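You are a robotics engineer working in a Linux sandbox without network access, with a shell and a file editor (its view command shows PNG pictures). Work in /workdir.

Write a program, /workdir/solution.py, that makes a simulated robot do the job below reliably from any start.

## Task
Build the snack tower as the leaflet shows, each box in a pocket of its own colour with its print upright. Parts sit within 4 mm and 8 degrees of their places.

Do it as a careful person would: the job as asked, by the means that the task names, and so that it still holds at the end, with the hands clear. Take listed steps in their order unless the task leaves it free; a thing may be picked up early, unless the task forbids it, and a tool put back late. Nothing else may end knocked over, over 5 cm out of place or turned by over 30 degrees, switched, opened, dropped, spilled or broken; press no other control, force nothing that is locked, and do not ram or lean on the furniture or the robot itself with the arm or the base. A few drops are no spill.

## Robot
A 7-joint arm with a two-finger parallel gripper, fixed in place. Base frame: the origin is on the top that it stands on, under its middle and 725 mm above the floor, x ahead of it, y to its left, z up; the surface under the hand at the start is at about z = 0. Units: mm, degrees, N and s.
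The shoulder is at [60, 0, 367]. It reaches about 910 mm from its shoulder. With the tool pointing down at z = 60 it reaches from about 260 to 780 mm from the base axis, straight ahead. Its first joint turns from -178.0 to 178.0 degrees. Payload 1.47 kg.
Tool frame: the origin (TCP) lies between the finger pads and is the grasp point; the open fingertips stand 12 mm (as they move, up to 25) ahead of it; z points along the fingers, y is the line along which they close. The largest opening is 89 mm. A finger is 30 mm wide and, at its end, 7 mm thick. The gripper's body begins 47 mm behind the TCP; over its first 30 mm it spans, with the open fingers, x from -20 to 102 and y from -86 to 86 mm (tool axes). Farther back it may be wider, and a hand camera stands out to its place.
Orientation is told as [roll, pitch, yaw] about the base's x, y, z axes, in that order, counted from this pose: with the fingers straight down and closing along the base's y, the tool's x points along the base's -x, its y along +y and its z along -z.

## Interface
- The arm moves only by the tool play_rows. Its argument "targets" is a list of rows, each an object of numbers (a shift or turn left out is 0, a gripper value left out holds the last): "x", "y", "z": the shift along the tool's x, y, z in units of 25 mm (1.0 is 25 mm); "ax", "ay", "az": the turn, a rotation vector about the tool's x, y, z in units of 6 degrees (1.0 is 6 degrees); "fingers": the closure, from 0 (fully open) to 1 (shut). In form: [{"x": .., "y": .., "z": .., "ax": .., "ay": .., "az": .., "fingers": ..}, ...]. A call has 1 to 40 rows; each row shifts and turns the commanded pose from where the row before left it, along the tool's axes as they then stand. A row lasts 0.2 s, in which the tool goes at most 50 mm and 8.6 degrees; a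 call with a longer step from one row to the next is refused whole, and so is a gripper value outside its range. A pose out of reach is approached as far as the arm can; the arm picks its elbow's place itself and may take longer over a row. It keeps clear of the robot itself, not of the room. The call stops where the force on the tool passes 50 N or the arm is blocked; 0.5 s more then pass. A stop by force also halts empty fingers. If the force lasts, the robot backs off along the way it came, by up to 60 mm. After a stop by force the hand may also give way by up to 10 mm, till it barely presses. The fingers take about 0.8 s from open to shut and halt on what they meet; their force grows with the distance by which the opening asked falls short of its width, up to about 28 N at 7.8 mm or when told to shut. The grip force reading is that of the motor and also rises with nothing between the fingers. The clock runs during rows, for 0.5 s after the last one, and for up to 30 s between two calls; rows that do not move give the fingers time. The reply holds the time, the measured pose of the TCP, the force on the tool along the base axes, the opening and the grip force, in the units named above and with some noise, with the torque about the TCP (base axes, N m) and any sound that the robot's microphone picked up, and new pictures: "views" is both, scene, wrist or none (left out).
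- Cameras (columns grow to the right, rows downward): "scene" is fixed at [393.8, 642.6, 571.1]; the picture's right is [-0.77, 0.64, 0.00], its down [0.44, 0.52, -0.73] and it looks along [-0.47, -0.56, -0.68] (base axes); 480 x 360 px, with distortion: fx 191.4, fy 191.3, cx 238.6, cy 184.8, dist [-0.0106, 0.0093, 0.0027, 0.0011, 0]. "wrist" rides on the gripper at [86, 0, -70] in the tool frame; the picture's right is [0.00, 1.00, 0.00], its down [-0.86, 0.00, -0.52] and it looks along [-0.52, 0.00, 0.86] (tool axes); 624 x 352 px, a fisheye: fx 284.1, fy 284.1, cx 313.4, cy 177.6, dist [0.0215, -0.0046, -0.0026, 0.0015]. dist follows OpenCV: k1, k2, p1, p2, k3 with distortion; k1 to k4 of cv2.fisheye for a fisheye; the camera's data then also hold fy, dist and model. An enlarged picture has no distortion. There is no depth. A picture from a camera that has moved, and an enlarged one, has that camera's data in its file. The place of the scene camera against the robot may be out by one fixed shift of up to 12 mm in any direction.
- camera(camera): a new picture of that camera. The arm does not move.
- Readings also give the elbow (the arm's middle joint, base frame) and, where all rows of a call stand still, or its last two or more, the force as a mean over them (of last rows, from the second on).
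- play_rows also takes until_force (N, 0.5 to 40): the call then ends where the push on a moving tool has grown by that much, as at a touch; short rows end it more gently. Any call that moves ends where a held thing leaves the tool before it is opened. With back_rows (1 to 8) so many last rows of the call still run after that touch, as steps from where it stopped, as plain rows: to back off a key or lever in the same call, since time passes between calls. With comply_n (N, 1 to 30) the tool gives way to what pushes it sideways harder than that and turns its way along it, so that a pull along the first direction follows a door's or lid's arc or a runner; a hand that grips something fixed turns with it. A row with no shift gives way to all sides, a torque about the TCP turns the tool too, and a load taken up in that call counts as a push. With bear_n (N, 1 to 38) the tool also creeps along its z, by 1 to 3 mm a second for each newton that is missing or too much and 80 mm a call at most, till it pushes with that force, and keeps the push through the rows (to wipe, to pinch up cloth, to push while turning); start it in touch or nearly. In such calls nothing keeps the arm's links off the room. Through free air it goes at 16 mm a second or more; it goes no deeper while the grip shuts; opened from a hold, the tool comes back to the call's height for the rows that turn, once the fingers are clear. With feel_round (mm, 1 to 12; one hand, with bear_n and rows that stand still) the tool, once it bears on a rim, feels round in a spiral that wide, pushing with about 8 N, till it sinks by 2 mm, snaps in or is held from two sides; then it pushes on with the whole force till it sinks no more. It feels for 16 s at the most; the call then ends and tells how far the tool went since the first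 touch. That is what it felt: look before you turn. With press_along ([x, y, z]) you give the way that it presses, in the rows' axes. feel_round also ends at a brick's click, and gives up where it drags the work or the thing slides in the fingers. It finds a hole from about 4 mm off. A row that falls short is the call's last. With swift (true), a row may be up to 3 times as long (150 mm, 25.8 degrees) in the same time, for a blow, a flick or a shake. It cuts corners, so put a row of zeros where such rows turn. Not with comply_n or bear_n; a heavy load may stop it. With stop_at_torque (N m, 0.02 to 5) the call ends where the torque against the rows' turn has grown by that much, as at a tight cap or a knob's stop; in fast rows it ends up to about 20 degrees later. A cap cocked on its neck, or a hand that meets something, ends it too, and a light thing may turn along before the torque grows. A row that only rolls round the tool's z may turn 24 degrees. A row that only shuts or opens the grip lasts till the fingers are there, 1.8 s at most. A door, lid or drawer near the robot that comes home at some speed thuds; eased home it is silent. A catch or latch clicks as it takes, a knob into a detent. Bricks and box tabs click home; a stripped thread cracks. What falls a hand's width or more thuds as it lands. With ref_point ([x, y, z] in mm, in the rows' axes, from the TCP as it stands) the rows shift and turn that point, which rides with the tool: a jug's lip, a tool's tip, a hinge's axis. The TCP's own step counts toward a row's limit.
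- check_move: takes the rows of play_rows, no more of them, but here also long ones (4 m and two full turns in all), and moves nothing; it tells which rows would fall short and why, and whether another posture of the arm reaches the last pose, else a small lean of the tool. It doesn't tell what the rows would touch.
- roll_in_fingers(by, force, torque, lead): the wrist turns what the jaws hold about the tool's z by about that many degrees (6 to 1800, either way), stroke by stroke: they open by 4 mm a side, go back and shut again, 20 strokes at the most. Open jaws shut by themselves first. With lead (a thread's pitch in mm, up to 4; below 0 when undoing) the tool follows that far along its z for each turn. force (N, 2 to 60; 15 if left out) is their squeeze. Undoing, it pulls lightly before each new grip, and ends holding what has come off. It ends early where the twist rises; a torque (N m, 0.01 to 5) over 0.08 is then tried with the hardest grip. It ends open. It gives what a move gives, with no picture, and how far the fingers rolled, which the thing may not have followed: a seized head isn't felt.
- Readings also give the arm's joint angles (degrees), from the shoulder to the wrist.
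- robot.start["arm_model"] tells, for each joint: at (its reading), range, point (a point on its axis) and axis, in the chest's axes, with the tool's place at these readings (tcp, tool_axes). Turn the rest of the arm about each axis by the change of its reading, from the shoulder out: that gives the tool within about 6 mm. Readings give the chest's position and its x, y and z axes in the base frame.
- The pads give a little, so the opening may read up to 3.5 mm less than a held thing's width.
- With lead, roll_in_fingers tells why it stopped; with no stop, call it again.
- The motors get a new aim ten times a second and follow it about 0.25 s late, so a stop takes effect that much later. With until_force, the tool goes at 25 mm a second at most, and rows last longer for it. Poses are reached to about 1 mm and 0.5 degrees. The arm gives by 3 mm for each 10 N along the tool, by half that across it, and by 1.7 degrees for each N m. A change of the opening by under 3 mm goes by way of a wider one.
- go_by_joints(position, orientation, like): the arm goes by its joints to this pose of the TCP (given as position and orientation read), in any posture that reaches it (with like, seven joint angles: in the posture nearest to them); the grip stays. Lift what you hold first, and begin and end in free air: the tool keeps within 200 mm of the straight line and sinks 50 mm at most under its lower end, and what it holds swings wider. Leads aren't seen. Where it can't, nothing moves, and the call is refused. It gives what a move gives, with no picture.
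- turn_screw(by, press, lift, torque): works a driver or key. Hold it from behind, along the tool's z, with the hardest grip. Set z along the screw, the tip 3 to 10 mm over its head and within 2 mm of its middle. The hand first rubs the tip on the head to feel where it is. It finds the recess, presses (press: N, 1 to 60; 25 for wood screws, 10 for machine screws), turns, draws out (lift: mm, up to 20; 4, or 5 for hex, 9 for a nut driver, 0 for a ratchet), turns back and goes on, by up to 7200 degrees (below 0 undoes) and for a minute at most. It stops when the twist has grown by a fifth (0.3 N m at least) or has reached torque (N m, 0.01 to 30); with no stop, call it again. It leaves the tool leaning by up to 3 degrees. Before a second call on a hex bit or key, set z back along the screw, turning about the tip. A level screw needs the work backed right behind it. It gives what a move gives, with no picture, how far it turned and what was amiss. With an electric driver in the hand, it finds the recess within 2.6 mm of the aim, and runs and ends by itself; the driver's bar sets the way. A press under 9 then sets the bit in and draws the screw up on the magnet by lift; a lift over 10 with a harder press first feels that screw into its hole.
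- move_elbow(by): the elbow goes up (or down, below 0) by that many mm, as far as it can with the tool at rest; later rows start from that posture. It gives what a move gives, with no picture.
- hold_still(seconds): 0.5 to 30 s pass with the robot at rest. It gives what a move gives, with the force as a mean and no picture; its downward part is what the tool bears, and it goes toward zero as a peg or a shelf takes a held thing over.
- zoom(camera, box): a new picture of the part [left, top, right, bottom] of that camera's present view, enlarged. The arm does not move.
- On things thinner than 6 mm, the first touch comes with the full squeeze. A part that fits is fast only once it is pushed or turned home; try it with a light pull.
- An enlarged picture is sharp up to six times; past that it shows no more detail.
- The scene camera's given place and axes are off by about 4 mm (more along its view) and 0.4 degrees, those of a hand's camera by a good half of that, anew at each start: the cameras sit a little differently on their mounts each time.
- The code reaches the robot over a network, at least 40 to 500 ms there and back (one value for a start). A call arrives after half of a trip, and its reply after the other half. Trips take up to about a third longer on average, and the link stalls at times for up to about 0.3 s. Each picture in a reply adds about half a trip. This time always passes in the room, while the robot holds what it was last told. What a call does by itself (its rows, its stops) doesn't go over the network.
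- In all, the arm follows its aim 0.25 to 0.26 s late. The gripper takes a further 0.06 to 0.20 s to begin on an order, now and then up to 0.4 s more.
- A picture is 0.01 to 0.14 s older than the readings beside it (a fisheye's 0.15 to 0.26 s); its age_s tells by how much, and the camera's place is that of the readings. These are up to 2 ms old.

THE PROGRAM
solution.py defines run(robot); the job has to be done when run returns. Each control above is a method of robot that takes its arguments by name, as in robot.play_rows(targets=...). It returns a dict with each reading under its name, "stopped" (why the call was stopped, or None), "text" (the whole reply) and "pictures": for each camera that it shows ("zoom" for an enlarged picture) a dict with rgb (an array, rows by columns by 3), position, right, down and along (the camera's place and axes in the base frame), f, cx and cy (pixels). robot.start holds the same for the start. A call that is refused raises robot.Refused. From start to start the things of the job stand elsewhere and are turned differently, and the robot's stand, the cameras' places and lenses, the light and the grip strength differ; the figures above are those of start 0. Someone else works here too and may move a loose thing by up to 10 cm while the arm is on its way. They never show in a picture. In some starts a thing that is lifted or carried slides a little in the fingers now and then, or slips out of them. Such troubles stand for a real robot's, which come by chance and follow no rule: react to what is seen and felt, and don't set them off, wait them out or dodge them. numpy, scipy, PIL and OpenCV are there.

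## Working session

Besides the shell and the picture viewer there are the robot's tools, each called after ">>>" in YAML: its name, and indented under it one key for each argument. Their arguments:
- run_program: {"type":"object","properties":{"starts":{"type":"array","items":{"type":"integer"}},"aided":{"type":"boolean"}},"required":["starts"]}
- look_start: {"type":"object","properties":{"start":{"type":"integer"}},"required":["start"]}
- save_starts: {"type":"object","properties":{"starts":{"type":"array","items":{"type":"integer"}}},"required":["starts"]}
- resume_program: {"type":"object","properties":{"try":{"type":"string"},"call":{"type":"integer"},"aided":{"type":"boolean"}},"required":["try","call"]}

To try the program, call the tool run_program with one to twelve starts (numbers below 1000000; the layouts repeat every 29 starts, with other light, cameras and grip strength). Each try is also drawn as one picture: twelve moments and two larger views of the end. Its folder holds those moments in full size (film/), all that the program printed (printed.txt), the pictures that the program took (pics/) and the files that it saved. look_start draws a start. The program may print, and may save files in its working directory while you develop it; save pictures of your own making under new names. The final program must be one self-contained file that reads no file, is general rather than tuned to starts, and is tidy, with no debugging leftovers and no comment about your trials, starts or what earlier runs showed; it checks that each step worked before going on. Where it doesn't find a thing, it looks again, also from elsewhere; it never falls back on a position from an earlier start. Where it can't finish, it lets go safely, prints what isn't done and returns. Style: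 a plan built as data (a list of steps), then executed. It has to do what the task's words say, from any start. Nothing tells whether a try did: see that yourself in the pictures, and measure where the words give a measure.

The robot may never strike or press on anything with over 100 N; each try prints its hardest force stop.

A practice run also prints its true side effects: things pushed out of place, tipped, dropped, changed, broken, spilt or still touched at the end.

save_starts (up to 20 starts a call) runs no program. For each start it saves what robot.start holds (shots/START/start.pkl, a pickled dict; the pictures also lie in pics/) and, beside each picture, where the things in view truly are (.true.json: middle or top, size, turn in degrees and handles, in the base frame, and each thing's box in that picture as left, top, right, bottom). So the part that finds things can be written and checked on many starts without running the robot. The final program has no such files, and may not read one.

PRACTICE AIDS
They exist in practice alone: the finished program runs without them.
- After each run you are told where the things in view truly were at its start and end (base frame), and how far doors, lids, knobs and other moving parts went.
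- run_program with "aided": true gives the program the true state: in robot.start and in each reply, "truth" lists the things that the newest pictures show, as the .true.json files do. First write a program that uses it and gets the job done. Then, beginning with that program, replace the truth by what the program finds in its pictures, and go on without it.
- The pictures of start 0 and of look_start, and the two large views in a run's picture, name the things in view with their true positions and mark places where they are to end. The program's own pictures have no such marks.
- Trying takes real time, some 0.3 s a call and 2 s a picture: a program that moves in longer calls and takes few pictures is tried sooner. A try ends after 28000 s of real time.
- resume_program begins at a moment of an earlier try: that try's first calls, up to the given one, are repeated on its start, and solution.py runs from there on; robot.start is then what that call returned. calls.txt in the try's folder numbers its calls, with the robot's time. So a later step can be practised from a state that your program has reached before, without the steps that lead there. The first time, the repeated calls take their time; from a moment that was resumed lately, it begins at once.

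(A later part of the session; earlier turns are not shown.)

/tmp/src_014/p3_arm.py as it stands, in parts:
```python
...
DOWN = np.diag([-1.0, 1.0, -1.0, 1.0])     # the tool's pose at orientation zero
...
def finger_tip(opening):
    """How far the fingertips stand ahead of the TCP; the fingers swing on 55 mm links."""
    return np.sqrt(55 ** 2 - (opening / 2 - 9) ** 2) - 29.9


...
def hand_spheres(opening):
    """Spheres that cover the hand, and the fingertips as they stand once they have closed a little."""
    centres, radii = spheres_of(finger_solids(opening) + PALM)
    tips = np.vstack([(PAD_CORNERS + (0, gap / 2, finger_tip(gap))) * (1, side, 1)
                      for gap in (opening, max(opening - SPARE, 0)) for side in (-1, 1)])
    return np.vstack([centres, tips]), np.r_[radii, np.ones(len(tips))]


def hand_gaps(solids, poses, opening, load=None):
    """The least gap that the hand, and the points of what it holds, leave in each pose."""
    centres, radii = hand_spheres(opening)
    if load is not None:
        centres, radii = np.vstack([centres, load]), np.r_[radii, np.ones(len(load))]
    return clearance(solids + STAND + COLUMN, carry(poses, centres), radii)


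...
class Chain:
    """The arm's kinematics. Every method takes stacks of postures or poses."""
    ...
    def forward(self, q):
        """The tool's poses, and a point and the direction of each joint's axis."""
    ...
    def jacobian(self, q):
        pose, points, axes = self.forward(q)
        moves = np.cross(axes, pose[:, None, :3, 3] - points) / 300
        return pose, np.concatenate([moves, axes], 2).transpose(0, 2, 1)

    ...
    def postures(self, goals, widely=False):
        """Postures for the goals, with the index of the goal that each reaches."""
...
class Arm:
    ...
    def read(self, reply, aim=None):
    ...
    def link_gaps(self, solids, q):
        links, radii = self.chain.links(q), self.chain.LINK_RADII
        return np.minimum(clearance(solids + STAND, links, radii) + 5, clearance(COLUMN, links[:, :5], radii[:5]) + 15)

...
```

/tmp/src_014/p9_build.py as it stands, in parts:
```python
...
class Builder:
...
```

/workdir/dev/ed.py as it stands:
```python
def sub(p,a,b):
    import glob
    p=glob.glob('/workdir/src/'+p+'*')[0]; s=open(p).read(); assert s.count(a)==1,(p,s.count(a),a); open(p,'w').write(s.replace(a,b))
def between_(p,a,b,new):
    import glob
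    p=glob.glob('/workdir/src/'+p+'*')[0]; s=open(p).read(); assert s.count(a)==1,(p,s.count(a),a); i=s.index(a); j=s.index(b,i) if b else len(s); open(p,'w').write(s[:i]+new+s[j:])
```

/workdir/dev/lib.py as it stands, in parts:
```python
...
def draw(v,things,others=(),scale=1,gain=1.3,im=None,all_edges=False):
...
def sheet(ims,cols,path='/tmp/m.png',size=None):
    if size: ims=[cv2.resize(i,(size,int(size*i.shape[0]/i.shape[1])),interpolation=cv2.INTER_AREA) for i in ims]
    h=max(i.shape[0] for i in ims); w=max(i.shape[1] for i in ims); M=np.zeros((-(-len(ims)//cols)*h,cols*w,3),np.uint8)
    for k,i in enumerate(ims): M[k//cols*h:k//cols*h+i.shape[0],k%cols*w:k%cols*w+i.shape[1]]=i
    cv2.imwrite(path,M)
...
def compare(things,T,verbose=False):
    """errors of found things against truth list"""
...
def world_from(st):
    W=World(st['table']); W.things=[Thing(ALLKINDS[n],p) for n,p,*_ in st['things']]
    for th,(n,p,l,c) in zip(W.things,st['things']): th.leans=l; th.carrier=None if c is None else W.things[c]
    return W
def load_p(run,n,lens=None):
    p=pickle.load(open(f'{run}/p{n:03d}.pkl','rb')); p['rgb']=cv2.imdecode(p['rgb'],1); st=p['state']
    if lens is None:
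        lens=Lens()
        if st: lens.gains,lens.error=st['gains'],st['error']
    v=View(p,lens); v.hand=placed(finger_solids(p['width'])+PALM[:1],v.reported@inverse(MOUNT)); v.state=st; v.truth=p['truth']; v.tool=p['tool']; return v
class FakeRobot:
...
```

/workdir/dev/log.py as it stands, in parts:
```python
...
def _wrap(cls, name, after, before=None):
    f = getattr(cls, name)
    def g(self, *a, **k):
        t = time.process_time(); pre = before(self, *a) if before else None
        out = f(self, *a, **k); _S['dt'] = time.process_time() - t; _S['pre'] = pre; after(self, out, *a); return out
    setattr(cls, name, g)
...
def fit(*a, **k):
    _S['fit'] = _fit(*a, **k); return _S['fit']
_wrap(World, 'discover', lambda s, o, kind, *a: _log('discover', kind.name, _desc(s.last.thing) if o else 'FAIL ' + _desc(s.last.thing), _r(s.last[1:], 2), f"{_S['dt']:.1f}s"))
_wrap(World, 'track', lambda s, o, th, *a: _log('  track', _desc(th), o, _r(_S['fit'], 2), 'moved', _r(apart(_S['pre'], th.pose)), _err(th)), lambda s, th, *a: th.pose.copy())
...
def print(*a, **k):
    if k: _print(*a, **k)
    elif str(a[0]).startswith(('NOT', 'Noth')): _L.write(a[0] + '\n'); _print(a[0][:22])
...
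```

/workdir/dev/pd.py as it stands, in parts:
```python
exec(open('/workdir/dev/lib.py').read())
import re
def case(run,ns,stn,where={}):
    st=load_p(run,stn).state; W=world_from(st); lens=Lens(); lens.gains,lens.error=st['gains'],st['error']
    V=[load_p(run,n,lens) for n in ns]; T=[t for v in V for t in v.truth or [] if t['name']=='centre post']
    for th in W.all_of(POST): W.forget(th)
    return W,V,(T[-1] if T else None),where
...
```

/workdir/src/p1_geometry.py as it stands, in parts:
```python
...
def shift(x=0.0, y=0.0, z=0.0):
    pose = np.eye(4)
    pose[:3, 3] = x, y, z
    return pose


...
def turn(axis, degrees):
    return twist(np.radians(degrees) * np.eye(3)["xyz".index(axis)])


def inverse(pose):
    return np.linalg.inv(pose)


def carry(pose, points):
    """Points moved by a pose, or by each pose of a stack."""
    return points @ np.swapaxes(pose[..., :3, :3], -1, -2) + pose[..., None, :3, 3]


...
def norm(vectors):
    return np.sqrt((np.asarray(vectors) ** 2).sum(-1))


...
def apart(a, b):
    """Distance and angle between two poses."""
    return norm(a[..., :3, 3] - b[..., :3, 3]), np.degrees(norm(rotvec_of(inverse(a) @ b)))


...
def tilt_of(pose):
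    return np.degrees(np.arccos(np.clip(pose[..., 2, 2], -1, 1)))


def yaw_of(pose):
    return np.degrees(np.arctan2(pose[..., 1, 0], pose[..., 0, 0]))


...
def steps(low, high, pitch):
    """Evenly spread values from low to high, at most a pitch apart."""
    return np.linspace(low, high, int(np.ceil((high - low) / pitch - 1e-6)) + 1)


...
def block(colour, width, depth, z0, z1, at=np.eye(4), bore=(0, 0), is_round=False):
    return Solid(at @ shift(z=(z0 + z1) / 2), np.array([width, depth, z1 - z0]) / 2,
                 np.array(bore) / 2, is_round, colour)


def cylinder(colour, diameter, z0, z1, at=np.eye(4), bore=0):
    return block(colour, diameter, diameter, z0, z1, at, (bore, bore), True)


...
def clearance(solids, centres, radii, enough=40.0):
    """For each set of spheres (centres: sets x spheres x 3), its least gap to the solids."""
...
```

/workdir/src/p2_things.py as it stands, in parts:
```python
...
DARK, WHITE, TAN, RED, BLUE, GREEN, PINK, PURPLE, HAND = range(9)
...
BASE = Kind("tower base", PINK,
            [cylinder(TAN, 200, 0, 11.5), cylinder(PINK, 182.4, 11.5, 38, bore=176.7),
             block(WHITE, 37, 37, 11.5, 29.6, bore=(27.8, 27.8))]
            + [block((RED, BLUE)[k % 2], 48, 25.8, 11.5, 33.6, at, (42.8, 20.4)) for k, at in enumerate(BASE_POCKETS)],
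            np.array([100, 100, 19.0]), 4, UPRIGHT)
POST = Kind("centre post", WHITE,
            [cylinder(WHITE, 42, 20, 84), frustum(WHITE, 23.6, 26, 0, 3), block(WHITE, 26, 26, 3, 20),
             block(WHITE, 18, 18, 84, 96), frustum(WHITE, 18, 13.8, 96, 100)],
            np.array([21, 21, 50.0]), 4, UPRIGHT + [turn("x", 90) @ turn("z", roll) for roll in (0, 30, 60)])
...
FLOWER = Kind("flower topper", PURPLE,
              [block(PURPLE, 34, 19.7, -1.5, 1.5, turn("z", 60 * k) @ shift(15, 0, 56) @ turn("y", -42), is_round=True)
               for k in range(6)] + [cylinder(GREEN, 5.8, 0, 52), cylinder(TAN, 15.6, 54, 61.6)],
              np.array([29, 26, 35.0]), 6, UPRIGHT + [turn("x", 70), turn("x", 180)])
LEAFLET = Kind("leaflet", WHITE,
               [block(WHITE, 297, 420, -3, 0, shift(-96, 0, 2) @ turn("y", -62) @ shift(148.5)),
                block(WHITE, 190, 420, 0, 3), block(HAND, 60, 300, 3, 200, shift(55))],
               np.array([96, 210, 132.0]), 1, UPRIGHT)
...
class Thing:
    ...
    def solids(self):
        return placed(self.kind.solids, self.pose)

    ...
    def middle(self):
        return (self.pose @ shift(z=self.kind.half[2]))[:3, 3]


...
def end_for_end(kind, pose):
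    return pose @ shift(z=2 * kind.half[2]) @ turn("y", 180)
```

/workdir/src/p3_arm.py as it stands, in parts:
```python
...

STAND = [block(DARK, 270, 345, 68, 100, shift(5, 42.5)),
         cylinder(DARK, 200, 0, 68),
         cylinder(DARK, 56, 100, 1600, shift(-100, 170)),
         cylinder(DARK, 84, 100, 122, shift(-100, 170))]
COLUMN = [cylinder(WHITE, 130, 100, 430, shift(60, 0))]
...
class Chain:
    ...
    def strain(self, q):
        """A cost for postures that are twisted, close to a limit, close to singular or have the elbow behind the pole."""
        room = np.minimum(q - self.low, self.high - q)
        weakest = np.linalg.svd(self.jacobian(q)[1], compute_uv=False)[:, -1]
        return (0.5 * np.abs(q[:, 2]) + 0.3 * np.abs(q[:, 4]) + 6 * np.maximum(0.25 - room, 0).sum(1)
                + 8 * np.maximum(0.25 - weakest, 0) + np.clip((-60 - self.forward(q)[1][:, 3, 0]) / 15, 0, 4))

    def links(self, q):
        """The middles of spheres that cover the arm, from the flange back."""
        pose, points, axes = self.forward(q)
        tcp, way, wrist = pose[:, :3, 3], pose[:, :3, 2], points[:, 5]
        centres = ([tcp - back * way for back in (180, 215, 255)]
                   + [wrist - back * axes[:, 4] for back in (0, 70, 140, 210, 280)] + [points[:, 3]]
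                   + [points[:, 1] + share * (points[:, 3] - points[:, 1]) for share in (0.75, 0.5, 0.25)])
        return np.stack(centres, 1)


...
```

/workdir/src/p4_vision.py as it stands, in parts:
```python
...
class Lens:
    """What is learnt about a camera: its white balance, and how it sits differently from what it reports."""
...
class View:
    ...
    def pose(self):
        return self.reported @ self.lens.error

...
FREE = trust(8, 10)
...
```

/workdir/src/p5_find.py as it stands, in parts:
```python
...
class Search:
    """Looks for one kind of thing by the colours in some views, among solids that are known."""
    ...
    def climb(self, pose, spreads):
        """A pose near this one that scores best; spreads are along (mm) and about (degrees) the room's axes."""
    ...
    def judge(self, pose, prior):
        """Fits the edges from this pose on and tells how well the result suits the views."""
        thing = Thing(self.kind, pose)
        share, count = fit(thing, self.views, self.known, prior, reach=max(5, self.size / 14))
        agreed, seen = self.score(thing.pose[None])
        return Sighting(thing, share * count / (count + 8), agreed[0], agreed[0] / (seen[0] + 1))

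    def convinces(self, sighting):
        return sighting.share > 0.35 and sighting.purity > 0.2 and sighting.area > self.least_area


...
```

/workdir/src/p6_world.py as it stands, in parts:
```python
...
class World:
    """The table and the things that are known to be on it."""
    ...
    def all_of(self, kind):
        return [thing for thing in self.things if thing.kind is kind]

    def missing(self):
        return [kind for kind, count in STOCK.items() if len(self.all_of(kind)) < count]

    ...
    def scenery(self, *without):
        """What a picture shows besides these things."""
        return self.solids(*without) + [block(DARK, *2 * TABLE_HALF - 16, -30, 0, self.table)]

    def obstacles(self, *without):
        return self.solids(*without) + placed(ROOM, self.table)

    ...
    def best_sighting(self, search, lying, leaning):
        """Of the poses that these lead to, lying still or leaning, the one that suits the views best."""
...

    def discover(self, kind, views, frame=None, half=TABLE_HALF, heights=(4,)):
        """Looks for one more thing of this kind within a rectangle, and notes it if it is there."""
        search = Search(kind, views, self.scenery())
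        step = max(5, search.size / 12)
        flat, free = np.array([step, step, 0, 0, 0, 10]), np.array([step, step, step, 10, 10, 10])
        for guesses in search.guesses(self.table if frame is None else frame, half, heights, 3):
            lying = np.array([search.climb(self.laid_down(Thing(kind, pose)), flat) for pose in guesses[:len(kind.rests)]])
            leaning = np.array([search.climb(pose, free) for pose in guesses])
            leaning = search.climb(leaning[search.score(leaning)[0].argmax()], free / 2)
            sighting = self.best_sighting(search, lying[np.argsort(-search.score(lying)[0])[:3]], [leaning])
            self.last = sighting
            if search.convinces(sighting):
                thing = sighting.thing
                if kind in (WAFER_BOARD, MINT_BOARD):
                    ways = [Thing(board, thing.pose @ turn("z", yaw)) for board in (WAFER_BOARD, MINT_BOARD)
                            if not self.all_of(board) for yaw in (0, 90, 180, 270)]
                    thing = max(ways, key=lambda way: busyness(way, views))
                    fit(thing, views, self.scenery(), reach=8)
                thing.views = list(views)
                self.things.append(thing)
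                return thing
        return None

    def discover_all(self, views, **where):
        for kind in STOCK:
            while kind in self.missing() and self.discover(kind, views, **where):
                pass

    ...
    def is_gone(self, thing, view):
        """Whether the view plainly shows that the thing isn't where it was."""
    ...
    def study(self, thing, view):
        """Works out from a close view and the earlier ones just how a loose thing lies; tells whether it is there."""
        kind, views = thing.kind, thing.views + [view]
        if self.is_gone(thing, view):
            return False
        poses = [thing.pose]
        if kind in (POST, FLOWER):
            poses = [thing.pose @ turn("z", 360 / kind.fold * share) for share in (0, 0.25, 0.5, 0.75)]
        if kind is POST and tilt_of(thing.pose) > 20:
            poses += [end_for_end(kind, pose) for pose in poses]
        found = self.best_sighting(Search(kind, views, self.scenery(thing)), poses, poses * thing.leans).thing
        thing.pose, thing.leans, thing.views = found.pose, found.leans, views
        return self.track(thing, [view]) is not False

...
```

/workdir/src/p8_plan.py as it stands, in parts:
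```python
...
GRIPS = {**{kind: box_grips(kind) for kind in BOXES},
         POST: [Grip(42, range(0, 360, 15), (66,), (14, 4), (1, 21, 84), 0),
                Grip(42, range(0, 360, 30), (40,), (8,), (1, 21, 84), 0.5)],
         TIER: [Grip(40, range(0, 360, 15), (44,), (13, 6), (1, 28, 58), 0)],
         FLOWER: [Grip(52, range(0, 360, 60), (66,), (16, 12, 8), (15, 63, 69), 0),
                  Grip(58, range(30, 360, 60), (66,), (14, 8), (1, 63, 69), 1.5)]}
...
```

```bash
cd /workdir && cat > /tmp/t.py <<'E'
src=open('/workdir/dev/pd.py').read().split("if __name__")[0]; exec(src)
run='runs/014_start23'
W,V,T,where=case(run,[21,22,23],24,dict(frame=shift(313,-356),half=(260,260)))
th=W.discover(POST,V,**where); v=load_p(run,171); S=Search(POST,V+[v],W.scenery(th))
for e in (0,1):
  for r in (0,22,45,67):
    p=th.pose@turn('z',r); p=end_for_end(POST,p) if e else p
    s=S.judge(p,FREE); s2=S.judge(s.thing.pose,FREE); p3=S.climb(p,np.array([4,4,4,5,5,5])); s3=S.judge(p3,FREE)
    print(e,r,*[(np.round(x[1:],2),(x.thing.middle-T['centre']).round(),round(float(tilt_of(x.thing.pose)))) for x in (s,s2,s3)])
sheet([draw(v,[th],W.solids(th))],1)
E
OMP_NUM_THREADS=1 python3 /tmp/t.py | sed 's/array//g'
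```

```text
0 0 (([    0.41, 11916.69,     0.95]), ([-8., -4., -3.]), 117) (([    0.41, 11834.32,     0.95]), ([-8., -4., -2.]), 117) (([    0.42, 11956.12,     0.95]), ([-8., -4., -3.]), 118)
0 22 (([    0.42, 11624.76,     0.94]), ([-9., -4., -1.]), 116) (([    0.42, 11556.51,     0.94]), ([-10.,  -5.,  -1.]), 115) (([    0.37, 12041.9 ,     0.95]), ([-8., -4., -2.]), 116)
0 45 (([    0.43, 12141.13,     0.95]), ([-8., -4., -2.]), 119) (([    0.43, 11970.2 ,     0.95]), ([-8., -3., -1.]), 119) (([    0.43, 11948.16,     0.95]), ([-8., -4., -2.]), 119)
0 67 (([    0.42, 11985.23,     0.95]), ([-8., -4., -2.]), 118) (([    0.41, 12026.86,     0.95]), ([-8., -4., -2.]), 118) (([    0.4 , 11917.36,     0.96]), ([-8., -4., -2.]), 119)
1 0 (([    0.38, 11196.18,     0.95]), ([-6., -3., -1.]), 56) (([    0.38, 11071.34,     0.95]), ([-6., -3., -0.]), 56) (([    0.72, 12033.84,     1.  ]), ([-0.,  0., -0.]), 73)
1 22 (([    0.35, 10604.12,     0.93]), ([-8., -3.,  0.]), 60) (([    0.35, 10389.11,     0.92]), ([-8., -4.,  0.]), 61) (([    0.58, 11641.34,     0.99]), ([-0.,  0.,  0.]), 73)
1 45 (([    0.35, 10706.25,     0.94]), ([-8., -3., -1.]), 61) (([    0.34, 10736.65,     0.93]), ([-8., -4., -1.]), 61) (([    0.72, 12002.45,     0.99]), ([-0.,  0., -0.]), 73)
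1 67 (([    0.38, 11318.73,     0.95]), ([-6., -3., -1.]), 56) (([    0.38, 11279.85,     0.95]), ([-6., -3.,  0.]), 56) (([    0.72, 11971.99,     0.99]), ([-0.,  0., -0.]), 73)
```

```bash
cd /workdir && python3 - <<'E'
exec(open('dev/ed.py').read())
between_('p6','''        kind, views = thing.kind, thing.views + [view]
''','        thing.pose, thing.leans, thing.views = found','''        if self.is_gone(thing, view):
            return False
        views = thing.views + [view]
        found = self.refined(Search(thing.kind, views, self.scenery(thing)), thing).thing
''')
sub('p6','''    def discover(self, kind, views''','''    def refined(self, search, thing):
        """The best sighting of the thing, which may lie rolled or end for end where that is hard to tell."""
        kind, poses = thing.kind, [thing.pose]
        if kind in (POST, FLOWER):
            poses = [thing.pose @ turn("z", 360 / kind.fold * share) for share in (0, 0.25, 0.5, 0.75)]
        if kind is POST and tilt_of(thing.pose) > 20:
            poses += [end_for_end(kind, pose) for pose in poses]
        leaning = [thing.pose] + [search.climb(pose, np.array([4, 4, 4, 5, 5, 5])) for pose in poses] if thing.leans else []
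        return self.best_sighting(search, poses, leaning)

    def discover(self, kind, views''')
sub('p6','''            self.last = sighting
''','''            if kind in GRIPS and sighting.share < 0.6 and sighting.purity > 0.2:
                sighting = self.refined(search, sighting.thing)
''')
s=open('dev/log.py').read()
s=s.replace("_wrap(World, 'discover'","_wrap(World, 'best_sighting', lambda s, o, *a: setattr(s, 'last', o))\n_wrap(World, 'discover'")
open('dev/log.py','w').write(s)
s=open('dev/lib.py').read()+'''
_bs=World.best_sighting
def _bs2(s,*a): s.last=_bs(s,*a); return s.last
World.best_sighting=_bs2
'''
open('dev/lib.py','w').write(s)
E
cat > dev/all.py <<'E'
# full discovery regression on recorded surveys
src=open('/workdir/dev/pd.py').read().split("if __name__")[0]; exec(src)
for name in sys.argv[1:]:
    run='runs/'+name; n=int(re.search(r'v(\d+)\] lens',open(run+'/log.txt',errors='ignore').read())[1]); st=load_p(run,n+1).state
    lens=Lens(); lens.gains=st['gains']; V=[load_p(run,k,lens) for k in range(1,n+1)]; W=World(st['table']); t=time.time()
    W.discover(LEAFLET,V[:-4]); b=W.discover(BASE,V[:-4])
    for reach in (8,4,2): fit(b,V,W.scenery(b),reach=reach,lens=lens)
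    L=W.all_of(LEAFLET)[0]; fit(L,V,W.scenery(L),reach=10); W.discover_all(V); L0=world_from(st).all_of(LEAFLET)[0]
    T={(x['name'],tuple(x['centre'])):x for v in V for x in v.truth or []}
    print(name,'lens',np.round(apart(lens.error,st['error']),2),'leaflet',np.round(apart(L.pose,L0.pose),1),[k.name for k in W.missing()],compare(W.things,list(T.values())),f'{time.time()-t:.0f}s',flush=True)
E
(OMP_NUM_THREADS=1 timeout 570 python3 dev/pd.py x > /tmp/a.txt 2>&1; OMP_NUM_THREADS=1 timeout 500 python3 dev/all.py 014_start21 014_start24 014_start26 014_start27 >> /tmp/a.txt 2>&1 ) &  OMP_NUM_THREADS=1 timeout 570 python3 dev/all.py 014_start11 011_start15 011_start18 011_start10 011_start13 012_start4 > /tmp/b.txt 2>&1; wait; cat /tmp/a.txt /tmp/b.txt
```

```text
014_start23x OK  [-1.  0. -0.] t74L/73 [   0.74 8489.86    1.  ] 5s
014_start23x OK  [-1.  0.  2.] t74L/73 [   0.62 5347.63    1.  ] 8s
014_start5x OK  [-0. -0. -0.] t0/0 [   0.79 6634.77    0.97] 2s
014_start11x OK  [ 0. -0. -0.] t0/0 [    0.72 11000.25     0.97] 2s
014_start11x OK  [ 1. -0. -0.] t0/0 [   0.7  9583.35    0.94] 3s
014_start24x OK  [1. 0. 0.] t0/0 [   0.74 7313.65    0.98] 4s
014_start24x OK  [-0.  1.  0.] t0/0 [    0.63 12709.47     0.99] 4s
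014_start21 lens [0.01 0.  ] leaflet [0.3 0.1] [] [] 68s
014_start24 lens [0.02 0.  ] leaflet [0.5 0.1] [] [] 68s
014_start26 lens [0.04 0.01] leaflet [0.4 0.1] [] [] 65s
014_start27 lens [0.03 0.01] leaflet [0.6 0.1] [] [] 65s
014_start11 lens [0.01 0.  ] leaflet [0.6 0. ] [] [] 70s
Traceback (most recent call last):
  File "/workdir/dev/all.py", line 8, in <module>
    L=W.all_of(LEAFLET)[0]; fit(L,V,W.scenery(L),reach=10); W.discover_all(V); L0=world_from(st).all_of(LEAFLET)[0]
      ~~~~~~~~~~~~~~~~~^^^
IndexError: list index out of range
```

```bash
cd /workdir && cat > /tmp/t.py <<'E'
src=open('/workdir/dev/pd.py').read().split("if __name__")[0]; exec(src)
for run in sorted(glob.glob('runs/01[124]_start*'))[int(sys.argv[1])::2]:
    log=open(run+'/log.txt',errors='ignore').read(); n=int(re.search(r'v(\d+)\] lens',log)[1]); st=load_p(run,n+1).state
    lens=Lens(); lens.gains=st['gains']; V=[load_p(run,k,lens) for k in range(1,n-3)]; W=World(st['table']); t=time.time()
    o=W.discover(LEAFLET,V); L0=world_from(st).all_of(LEAFLET)[0]
    print(run[5:],bool(o),np.round(apart(W.last.thing.pose,L0.pose),0),np.round(W.last[1:],2),'old',re.findall(r'discover leaflet.*(\[[^]]*\])',log)[-1],flush=True)
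E
(OMP_NUM_THREADS=1 timeout 570 python3 /tmp/t.py 0 > /tmp/a.txt 2>&1) &  OMP_NUM_THREADS=1 timeout 570 python3 /tmp/t.py 1 > /tmp/b.txt 2>&1; wait; cat /tmp/a.txt /tmp/b.txt
```

```text
011_start0 True [0. 0.] [     0.66 477672.68      0.8 ] old [0.71, 421492.86, 0.72]
011_start11 True [0. 0.] [     0.64 420304.05      0.82] old [0.65, 337274.37, 0.66]
011_start15 False [82.  0.] [     0.17 285967.65      0.67] old [0.36, 306140.75, 0.67]
011_start25 True [0. 0.] [     0.63 442293.32      0.83] old [0.69, 362577.23, 0.71]
012_start1 True [3. 0.] [     0.48 458680.43      0.83] old [0.49, 380047.37, 0.7]
012_start16 True [2. 0.] [     0.65 424214.41      0.85] old [0.66, 360095.44, 0.74]
012_start19 True [3. 0.] [     0.48 476640.91      0.84] old [0.5, 411148.22, 0.74]
012_start3 True [1. 0.] [     0.59 381001.68      0.84] old [0.6, 305904.92, 0.69]
012_start5 True [2. 0.] [     0.53 463747.55      0.81] old [0.54, 379384.72, 0.67]
012_start7 True [4. 0.] [     0.52 408089.51      0.86] old [0.53, 343852.17, 0.75]
014_start11 True [0. 0.] [     0.62 379654.99      0.79] old [0.63, 297579.51, 0.64]
014_start21 True [3. 0.] [     0.53 461160.47      0.83] old [0.52, 370571.68, 0.7]
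014_start23 True [2. 0.] [     0.53 416282.72      0.81] old [0.53, 333900.83, 0.66]
014_start26 True [1. 0.] [     0.43 369508.62      0.78] old [0.43, 306165.88, 0.68]
014_start28 True [4. 1.] [     0.36 556687.5       0.85] old [0.37, 482366.69, 0.76]
014_start7 True [3. 0.] [     0.38 435263.13      0.84] old [0.37, 377794.19, 0.75]
011_start10 True [0. 0.] [     0.57 358238.98      0.81] old [0.6, 288716.33, 0.67]
011_start13 True [0. 0.] [     0.43 458581.55      0.82] old [0.45, 356981.92, 0.67]
011_start18 True [0. 0.] [     0.54 505802.32      0.83] old [0.58, 400534.87, 0.68]
011_start9 True [0. 0.] [     0.49 478115.44      0.82] old [0.53, 404177.25, 0.71]
012_start14 True [2. 0.] [     0.47 418682.01      0.8 ] old [0.51, 357138.01, 0.71]
012_start17 True [1. 0.] [     0.59 477009.76      0.82] old [0.64, 394120.96, 0.7]
012_start2 True [2. 0.] [     0.6  433684.88      0.8 ] old [0.62, 373326.87, 0.69]
012_start4 True [0. 0.] [     0.7  431769.19      0.8 ] old [0.73, 406733.07, 0.75]
012_start6 True [3. 0.] [     0.37 362178.09      0.81] old [0.39, 311973.44, 0.72]
012_start8 True [2. 0.] [     0.59 450623.28      0.81] old [0.6, 373206.73, 0.68]
014_start14 True [2. 0.] [     0.45 428733.8       0.83] old [0.5, 367437.11, 0.72]
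014_start22 True [1. 0.] [     0.72 473847.02      0.84] old [0.74, 369083.68, 0.68]
014_start24 True [1. 0.] [     0.49 412240.62      0.83] old [0.52, 338727.1, 0.7]
014_start27 True [1. 0.] [     0.5  397622.45      0.8 ] old [0.5, 301228.02, 0.63]
014_start5 True [3. 0.] [     0.51 464027.52      0.81] old [0.5, 375928.4, 0.68]
014_start9 True [3. 0.] [     0.47 461411.45      0.81] old [0.48, 385303.83, 0.71]
```

```bash
cd /workdir && python3 - <<'E'
exec(open('dev/ed.py').read())
sub('p6','''        if kind in (POST, FLOWER):
            poses = [thing.pose @ turn''','''        if kind is LEAFLET:
            poses = [thing.pose @ shift(y=aside) for aside in steps(-100, 100, 20)]
        if kind in (POST, FLOWER):
            poses = [thing.pose @ turn''')
sub('p6','"""The best sighting of the thing, which may lie rolled or end for end where that is hard to tell."""','"""The best sighting of the thing, which may lie further along, rolled or end for end, where that is hard to tell."""')
sub('p6','if kind in GRIPS and sighting.share < 0.6','if sighting.share < 0.6')
sub('p5','return sighting.share > 0.35 and sighting.purity > 0.2 and sighting.area > self.least_area','''least_share = 0.22 if self.size > 80 and sighting.purity > 0.5 else 0.35     # large things are told by their colours
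        return sighting.share > least_share and sighting.purity > 0.2 and sighting.area > self.least_area''')
E
sed -i 's/glob.glob(.runs\/01\[124\]_start\*.))\[int(sys.argv\[1\])::2\]/["runs\/"+a for a in sys.argv[1:]])/' /tmp/t.py; OMP_NUM_THREADS=1 python3 /tmp/t.py 011_start15 014_start28 014_start7 012_start6
for k in 'tower base' 'upper tier' 'wafer board' 'mint board' 'flower'; do echo -n "$k: "; cat runs/01[124]_start*/log.txt | grep -a "v1[0-9]\] discover $k" | grep -av FAIL | sed 's/.*\[\([0-9.]*\), [-0-9.]*, \([-0-9.]*\)\].*/\1\/\2/' | sort | head -6 | tr '\n' ' '; echo; done
```

```text
011_start15 True [0. 0.] [     0.35 402029.        0.85] old [0.36, 306140.75, 0.67]
012_start6 True [3. 0.] [     0.37 361602.5       0.81] old [0.39, 311973.44, 0.72]
014_start28 True [2. 1.] [     0.35 547413.7       0.84] old [0.37, 482366.69, 0.76]
014_start7 True [2. 0.] [     0.39 434510.64      0.84] old [0.37, 377794.19, 0.75]
tower base: 0.4/0.42 0.43/0.44 0.45/0.49 0.46/0.53 0.47/0.56 0.51/0.55 
upper tier: 0.66/0.24 0.68/0.45 0.69/0.37 0.69/0.37 0.7/0.43 0.7/0.47 
wafer board: 0.65/0.85 0.67/0.85 0.67/0.96 0.7/0.6 0.72/0.94 0.73/0.91 
mint board: 0.8/0.89 0.8/0.95 0.82/0.82 0.84/0.88 0.84/0.93 0.85/0.83 
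flower: 0.63/0.73 0.66/0.61 0.73/0.55 0.73/0.66 0.74/0.52 0.74/0.6 
```

```bash
cd /workdir && python3 - <<'E'
exec(open('dev/ed.py').read())
between_('p5','        least_share = 0.22','\n\n# share:','''        """Well matching edges make up for impure colours, and with large things pure colours for few edges."""
        least_share = 0.22 if self.size > 80 and sighting.purity > 0.35 else 0.35
        least_purity = 0.05 if sighting.share > 0.6 else 0.2
        return sighting.share > least_share and sighting.purity > least_purity and sighting.area > self.least_area
''')
E
grep -m2 go_by runs/014_start5/calls.txt | cut -c1-300; cat > /tmp/t.py <<'E'
exec(open('/workdir/dev/lib.py').read())
import re
C=Chain(FakeRobot(0).start); R=[]
for f in glob.glob('runs/014_start*/log.txt'):
    for m in re.findall(r'REFUSED.*moved (\[.*?\]) (\[.*?\])',open(f,errors='ignore').read()): R.append([eval(m[0]),eval(m[1])])
R=np.array(R); near=np.abs(R[:,0,:6]-R[:,1,:6]).max(1)<12
def u(Q): return Q[np.unique(np.round(Q[:,:4]/12),axis=0,return_index=True)[1]]
for name,Q in (('near',u(R[near,0])),('far',u(R[~near,0]))):
    print(name)
    p,pts,_=C.forward(np.radians(Q))
    for q,a,b in zip(Q,p,pts):
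        if name=='near' or not -92<q[0]<-74: print(q.astype(int),b[3].round().astype(int),b[5].round().astype(int),a[:3,3].round().astype(int))
E
python3 /tmp/t.py
```

```text
3 4.9 s go_by_joints
4 6.9 s go_by_joints
near
[-90 -42   3 141  26  58 -43] [ 63 157 620] [  77 -193  643] [ 151 -359  459]
[ -91  -40   -4  137   29  131 -141] [ 59 148 625] [  33 -200  660] [164 -80 473]
[-90 -41  -4 139  12  66  10] [ 56 153 622] [  37 -197  651] [  79 -341  441]
[-84 -42   0 148 -19  97  50] [ 44 156 620] [  80 -192  600] [  -4 -179  356]
[-89 -40   0 135  26  69 -43] [ 57 148 625] [  64 -200  673] [ 155 -341  477]
[-80 -40   0 142  12  67  16] [ 34 146 625] [  95 -200  630] [ 157 -313  406]
[-81 -36  -1 169  58  30 -27] [ 39 128 635] [  84 -172  458] [ 157 -326  265]
[-84  27  65 165  74 -29 112] [ 123 -147  618] [262 -52 310] [ 285 -159   75]
[-82  25  66 168  69 -29 105] [ 127 -135  623] [249 -37 309] [ 288 -146   78]
[-77 -38   3 126  14  75 -40] [ 31 136 630] [ 124 -191  719] [ 207 -318  510]
[-76 -37  -1 137  19  71  98] [ 27 130 633] [ 107 -211  649] [ 201 -308  429]
[-78 -38   0 140  11  67  25] [ 31 136 630] [ 104 -207  635] [ 166 -319  411]
[-77 -38   2 154 -11  34  23] [ 31 136 630] [ 115 -195  550] [ 145 -384  375]
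[-78  23  69 172  59 -28  92] [ 135 -119  629] [231  -9 310] [ 307 -104   82]
[ 24 -58   5 102  46 133 -26] [-144  -86  567] [ 10  16 866] [-25 169 661]
[120 -51 -10 101  43  68  -1] [ 165 -164  592] [114  47 867] [-99 193 876]
[164  -3   0 147 -33  57 142] [ 24  10 662] [-229   83  431] [-209  171  189]
far
[-72  55  -5  76  14  26 -49] [ 139 -258  492] [ 209 -560  327] [ 248 -723  131]
[ -60  -29    0  115   24  110 -102] [ 12  83 649] [ 180 -208  750] [ 273 -158  514]
[-14 -12   0 112  27  86 -62] [ 51   2 665] [391 -82 681] [470  10 454]
[ 29 -59   6 102  44 131 -24] [-139 -104  563] [ -3  13 864] [-36 165 658]
[ 34 -61   8 102  42 129 -22] [-136 -123  555] [-27   9 861] [-55 160 653]
[ 45 -63  10 101  39 125 -19] [-114 -162  546] [-53 -14 859] [-83 143 656]
[ 55 -66  13 101  35 121 -15] [ -91 -195  533] [-82 -44 850] [-109  122  654]
[ 75 -68  22  99 -81   0  42] [ -25 -240  522] [-125 -109  832] [-256   29 1007]
[ 80 -65  10 111 -16  73 -44] [   9 -238  538] [-18 -41 827] [ 72 198 788]
[ 92 -75  22 100  22 106  -3] [  50 -271  490] [ -84 -208  808] [-167    0  679]
[119 -66 -16 107  36  69  -7] [ 192 -209  532] [199 -22 829] [  7 147 868]
[124 -46  -9 105  35  67  14] [ 164 -140  608] [ 70  98 848] [-140  243  806]
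[133 -35  -7 115  19  64  44] [150 -87 637] [-39 176 771] [-219  296  630]
[140 -28  -5 123   7  62  66] [133 -55 650] [-114  190  697] [-254  284  502]
[151 -15  -3 135 -14  59 104] [ 83 -10 664] [-202  166  559] [-252  243  318]
[164  -3   0 147 -33  57 142] [ 24  10 662] [-229   83  431] [-209  171  189]
```

```bash
cd /workdir && python3 - <<'E'
exec(open('/workdir/dev/lib.py').read())
C=Chain(FakeRobot(0).start)
for q in ([-90,-42,3,141,26,58,-43],[-76,-37,-1,137,19,71,98],[-60,-29,0,115,24,110,0],[85,30,0,120,0,40,0],[120,10,0,140,0,40,0],[-75,-31,-2,143,9,72,0],[-71,-35,1,141,11,70,0]):
    p,pts,ax=C.forward(np.radians([q])); print(q,pts[0,3].round(),ax[0,3].round(2),[round(float(norm((pts[0,3]+s*ax[0,3])[:2]-(-100,170)))) for s in (-70,70)])
E
```

```text
[-90, -42, 3, 141, 26, 58, -43] [ 63. 157. 620.] [ 1.    0.04 -0.04] [94, 233]
[-76, -37, -1, 137, 19, 71, 98] [ 27. 130. 633.] [0.97 0.23 0.01] [81, 196]
[-60, -29, 0, 115, 24, 110, 0] [ 12.  83. 649.] [ 0.87  0.5  -0.  ] [132, 180]
[85, 30, 0, 120, 0, 40, 0] [ 77. 191. 594.] [-1.    0.09  0.  ] [247, 110]
[120, 10, 0, 140, 0, 40, 0] [  9.  89. 646.] [-0.87 -0.5  -0.  ] [175, 126]
[-75, -31, -2, 143, 9, 72, 0] [ 31. 102. 645.] [0.97 0.23 0.02] [105, 206]
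[-71, -35, 1, 141, 11, 70, 0] [ 20. 119. 637.] [ 0.94  0.34 -0.01] [93, 188]
```

```bash
cd /workdir && python3 - <<'E'
exec(open('dev/ed.py').read())
between_('p3','''        """A cost for postures that are twisted''','    def links','''        """A cost for postures that are twisted, close to a limit, close to singular or have the elbow at or behind the pole."""
        room = np.minimum(q - self.low, self.high - q)
        weakest = np.linalg.svd(self.jacobian(q)[1], compute_uv=False)[:, -1]
        elbow, axis = (part[:, 3] for part in self.forward(q)[1:])
        by_pole = np.maximum(115 - norm((elbow - 70 * axis)[:, :2] - POLE[:2, 3]), -60 - elbow[:, 0])
        return (0.5 * np.abs(q[:, 2]) + 0.3 * np.abs(q[:, 4]) + 6 * np.maximum(0.25 - room, 0).sum(1)
                + 8 * np.maximum(0.25 - weakest, 0) + np.clip(by_pole / 12, 0, 4))

''')
sub('p3','''STAND = [block(DARK, 270, 345, 68, 100, shift(5, 42.5)),
         cylinder(DARK, 200, 0, 68),
         cylinder(DARK, 56, 100, 1600, shift(-100, 170)),
         cylinder(DARK, 84, 100, 122, shift(-100, 170))]''','''POLE = shift(-100, 170)
STAND = [block(DARK, 270, 345, 68, 100, shift(5, 42.5)), cylinder(DARK, 200, 0, 68),
         cylinder(DARK, 56, 100, 1600, POLE), cylinder(DARK, 84, 100, 122, POLE)]''')
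E
cat > /tmp/t.py <<'E'
exec(open('/workdir/dev/lib.py').read())
v=load_p('runs/014_start14',67); B=Builder(FakeRobot(14)); W=world_from(v.state); th=min(W.things,key=lambda t:norm(t.middle[:2]-(854,-163))); S=W.obstacles(th); C=B.arm.chain
print(carry(inverse(W.all_of(LEAFLET)[0].pose),th.middle[None]), yaw_of(th.pose), yaw_of(W.all_of(LEAFLET)[0].pose))
rg=np.random.default_rng(0); N=6000; R=[]
P=np.c_[rg.uniform(-45,0,N),rg.uniform(35,92,N),rg.uniform(-15,15,N),rg.uniform(-18,10,N),rg.uniform(30,60,N),rg.integers(0,2,N),rg.uniform(-6,6,N)]
F=th.pose@turn('z',180*(np.cos(np.radians(yaw_of(th.pose)-45))<0))
for op in (36,44,52,60):
    poses=np.array([F@shift(x,y,z)@turn('z',sp)@turn('y',-ln)@turn('z',180*fl)@DOWN@turn('z',sk)@shift(z=8-finger_tip(18)) for sp,ln,sk,x,z,fl,y in P])
    g=hand_gaps(S,poses,op); c,r=hand_spheres(op); own=clearance(th.solids,carry(poses,c[r>1]),r[r>1]); k=np.flatnonzero((g>-3)&(own>2))
    q,w=C.postures(poses[k],True); k=k[w]; lg=B.arm.link_gaps(S,q)
    for i in np.argsort(-g[k])[:5]: print(op,P[k[i]].round(),g[k[i]].round(1),own[k[i]].round(1),lg[i].round(),np.degrees(q[i]).round())
    print(op,(g>0).sum(),((g>0)&(own>2)).sum(),len(set(k)))
sheet([cv2.imread(f'runs/014_start14/v{n:03d}.jpg') for n in (9,67,84)],3,size=520)
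E
OMP_NUM_THREADS=1 python3 /tmp/t.py
```

```text
[[ -58.81 -238.75   27.8 ]] 45.30407440944015 44.6110050598622
36 [-12.  58.  -7. -18.  59.   1.  -4.] 8.2 3.8 29.0 [ 133.  -93. -120.   53.   -4.   27.  -91.]
36 [-12.  58.  -7. -18.  59.   1.  -4.] 8.2 3.8 45.0 [ 168.  -81.  156.   48.  102.   55. -119.]
36 [-12.  58.  -7. -18.  59.   1.  -4.] 8.2 3.8 19.0 [-50. 103.  77.  51. -35.  30. -77.]
36 [-12.  58.  -7. -18.  59.   1.  -4.] 8.2 3.8 30.0 [-47.  93.  58.  53.  -1.  27. -93.]
36 [-12.  58.  -7. -18.  59.   1.  -4.] 8.2 3.8 22.0 [-50.  99.  70.  52. -24.  28. -82.]
36 363 213 319
44 [-10.  59.  -3. -14.  60.   1.  -5.] 5.0 7.0 45.0 [ 167.  -86.  151.   42.  106.   60. -114.]
44 [-10.  59.  -3. -14.  60.   1.  -5.] 5.0 7.0 45.0 [ 166.  -85.  156.   41.  101.   58. -115.]
44 [-10.  59.  -3. -14.  60.   1.  -5.] 5.0 7.0 45.0 [ -35.   86.   33.   44.   40.   37. -108.]
44 [-10.  59.  -3. -14.  60.   1.  -5.] 5.0 7.0 38.0 [-43.  93.  56.  46.   6.  33. -95.]
44 [-10.  59.  -3. -14.  60.   1.  -5.] 5.0 7.0 36.0 [-44.  95.  59.  47.   1.  32. -93.]
44 87 86 167
52 [ -5.  64.   3. -17.  60.   1.  -1.] 1.5 15.3 45.0 [ -25.   91.   -0.   30.   78.   57. -109.]
52 [ -5.  64.   3. -17.  60.   1.  -1.] 1.5 15.3 40.0 [ 138. -101. -113.   36.   -2.   43.  -93.]
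52 [ -5.  64.   3. -17.  60.   1.  -1.] 1.5 15.3 45.0 [ 162.  -93.  151.   30.  107.   66. -109.]
52 [ -5.  64.   3. -17.  60.   1.  -1.] 1.5 15.3 45.0 [ 161.  -92.  155.   30.  102.   64. -109.]
52 [ -5.  64.   3. -17.  60.   1.  -1.] 1.5 15.3 30.0 [  -9.  102.  -74.   34.  150.   77. -102.]
52 18 18 73
60 [ -5.  64.   3. -17.  60.   1.  -1.] 1.0 19.5 45.0 [ 161.  -92.  155.   30.  102.   64. -109.]
60 [ -5.  64.   3. -17.  60.   1.  -1.] 1.0 19.5 45.0 [ -38.   94.   45.   35.   27.   45. -102.]
60 [ -5.  64.   3. -17.  60.   1.  -1.] 1.0 19.5 45.0 [ -17.   93.  -35.   31.  113.   67. -109.]
60 [ -5.  64.   3. -17.  60.   1.  -1.] 1.0 19.5 42.0 [-41.  99.  61.  36.   7.  43. -96.]
60 [ -5.  64.   3. -17.  60.   1.  -1.] 1.0 19.5 45.0 [ -34.   92.   34.   33.   41.   48. -105.]
60 3 3 18
```

View /tmp/m.png

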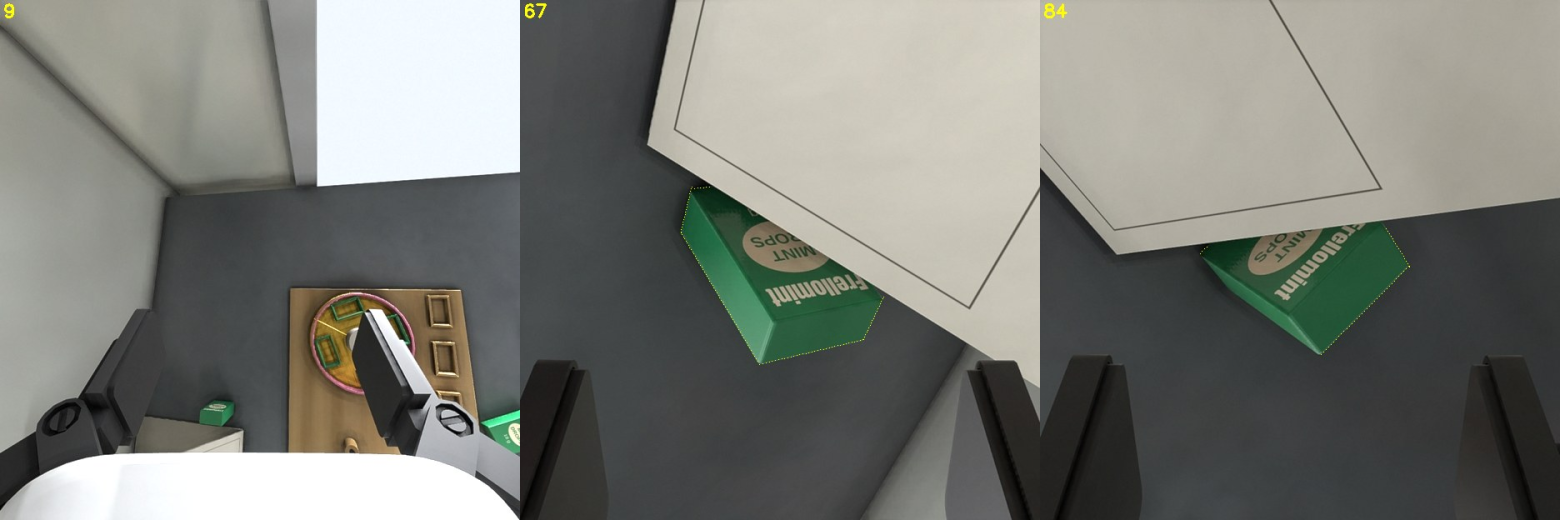

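```bash
cd /workdir; ls; ls src dev; wc -l src/*; cat build.sh
```

```text
__pycache__
build.sh
dev
pics
runs
shots
solution.py
src
start0
summ.py
summ.txt
dev:
all.py
collect.py
collect2.py
colstat.py
det.py
dims.py
ed.py
exp1.py
fa.py
handdraw.py
handpics.py
ins.py
kin0.py
lib.py
log.py
mont.py
motion0.py
pd.py
post.py
post2.py
ps.py
pv.py
regress.py
s.sh
smoke.py
t1.py
v.py
why.py

src:
p1_geometry.py
p2_things.py
p3_arm.py
p4_vision.py
p5_find.py
p6_world.py
p7_eyes.py
p8_plan.py
p9_build.py
   276 src/p1_geometry.py
   119 src/p2_things.py
   331 src/p3_arm.py
   198 src/p4_vision.py
   221 src/p5_find.py
   214 src/p6_world.py
    75 src/p7_eyes.py
   216 src/p8_plan.py
   505 src/p9_build.py
  2155 total
#!/bin/bash
cd /workdir; cat src/p*.py "$@" > solution.py; python3 -m py_compile solution.py
```

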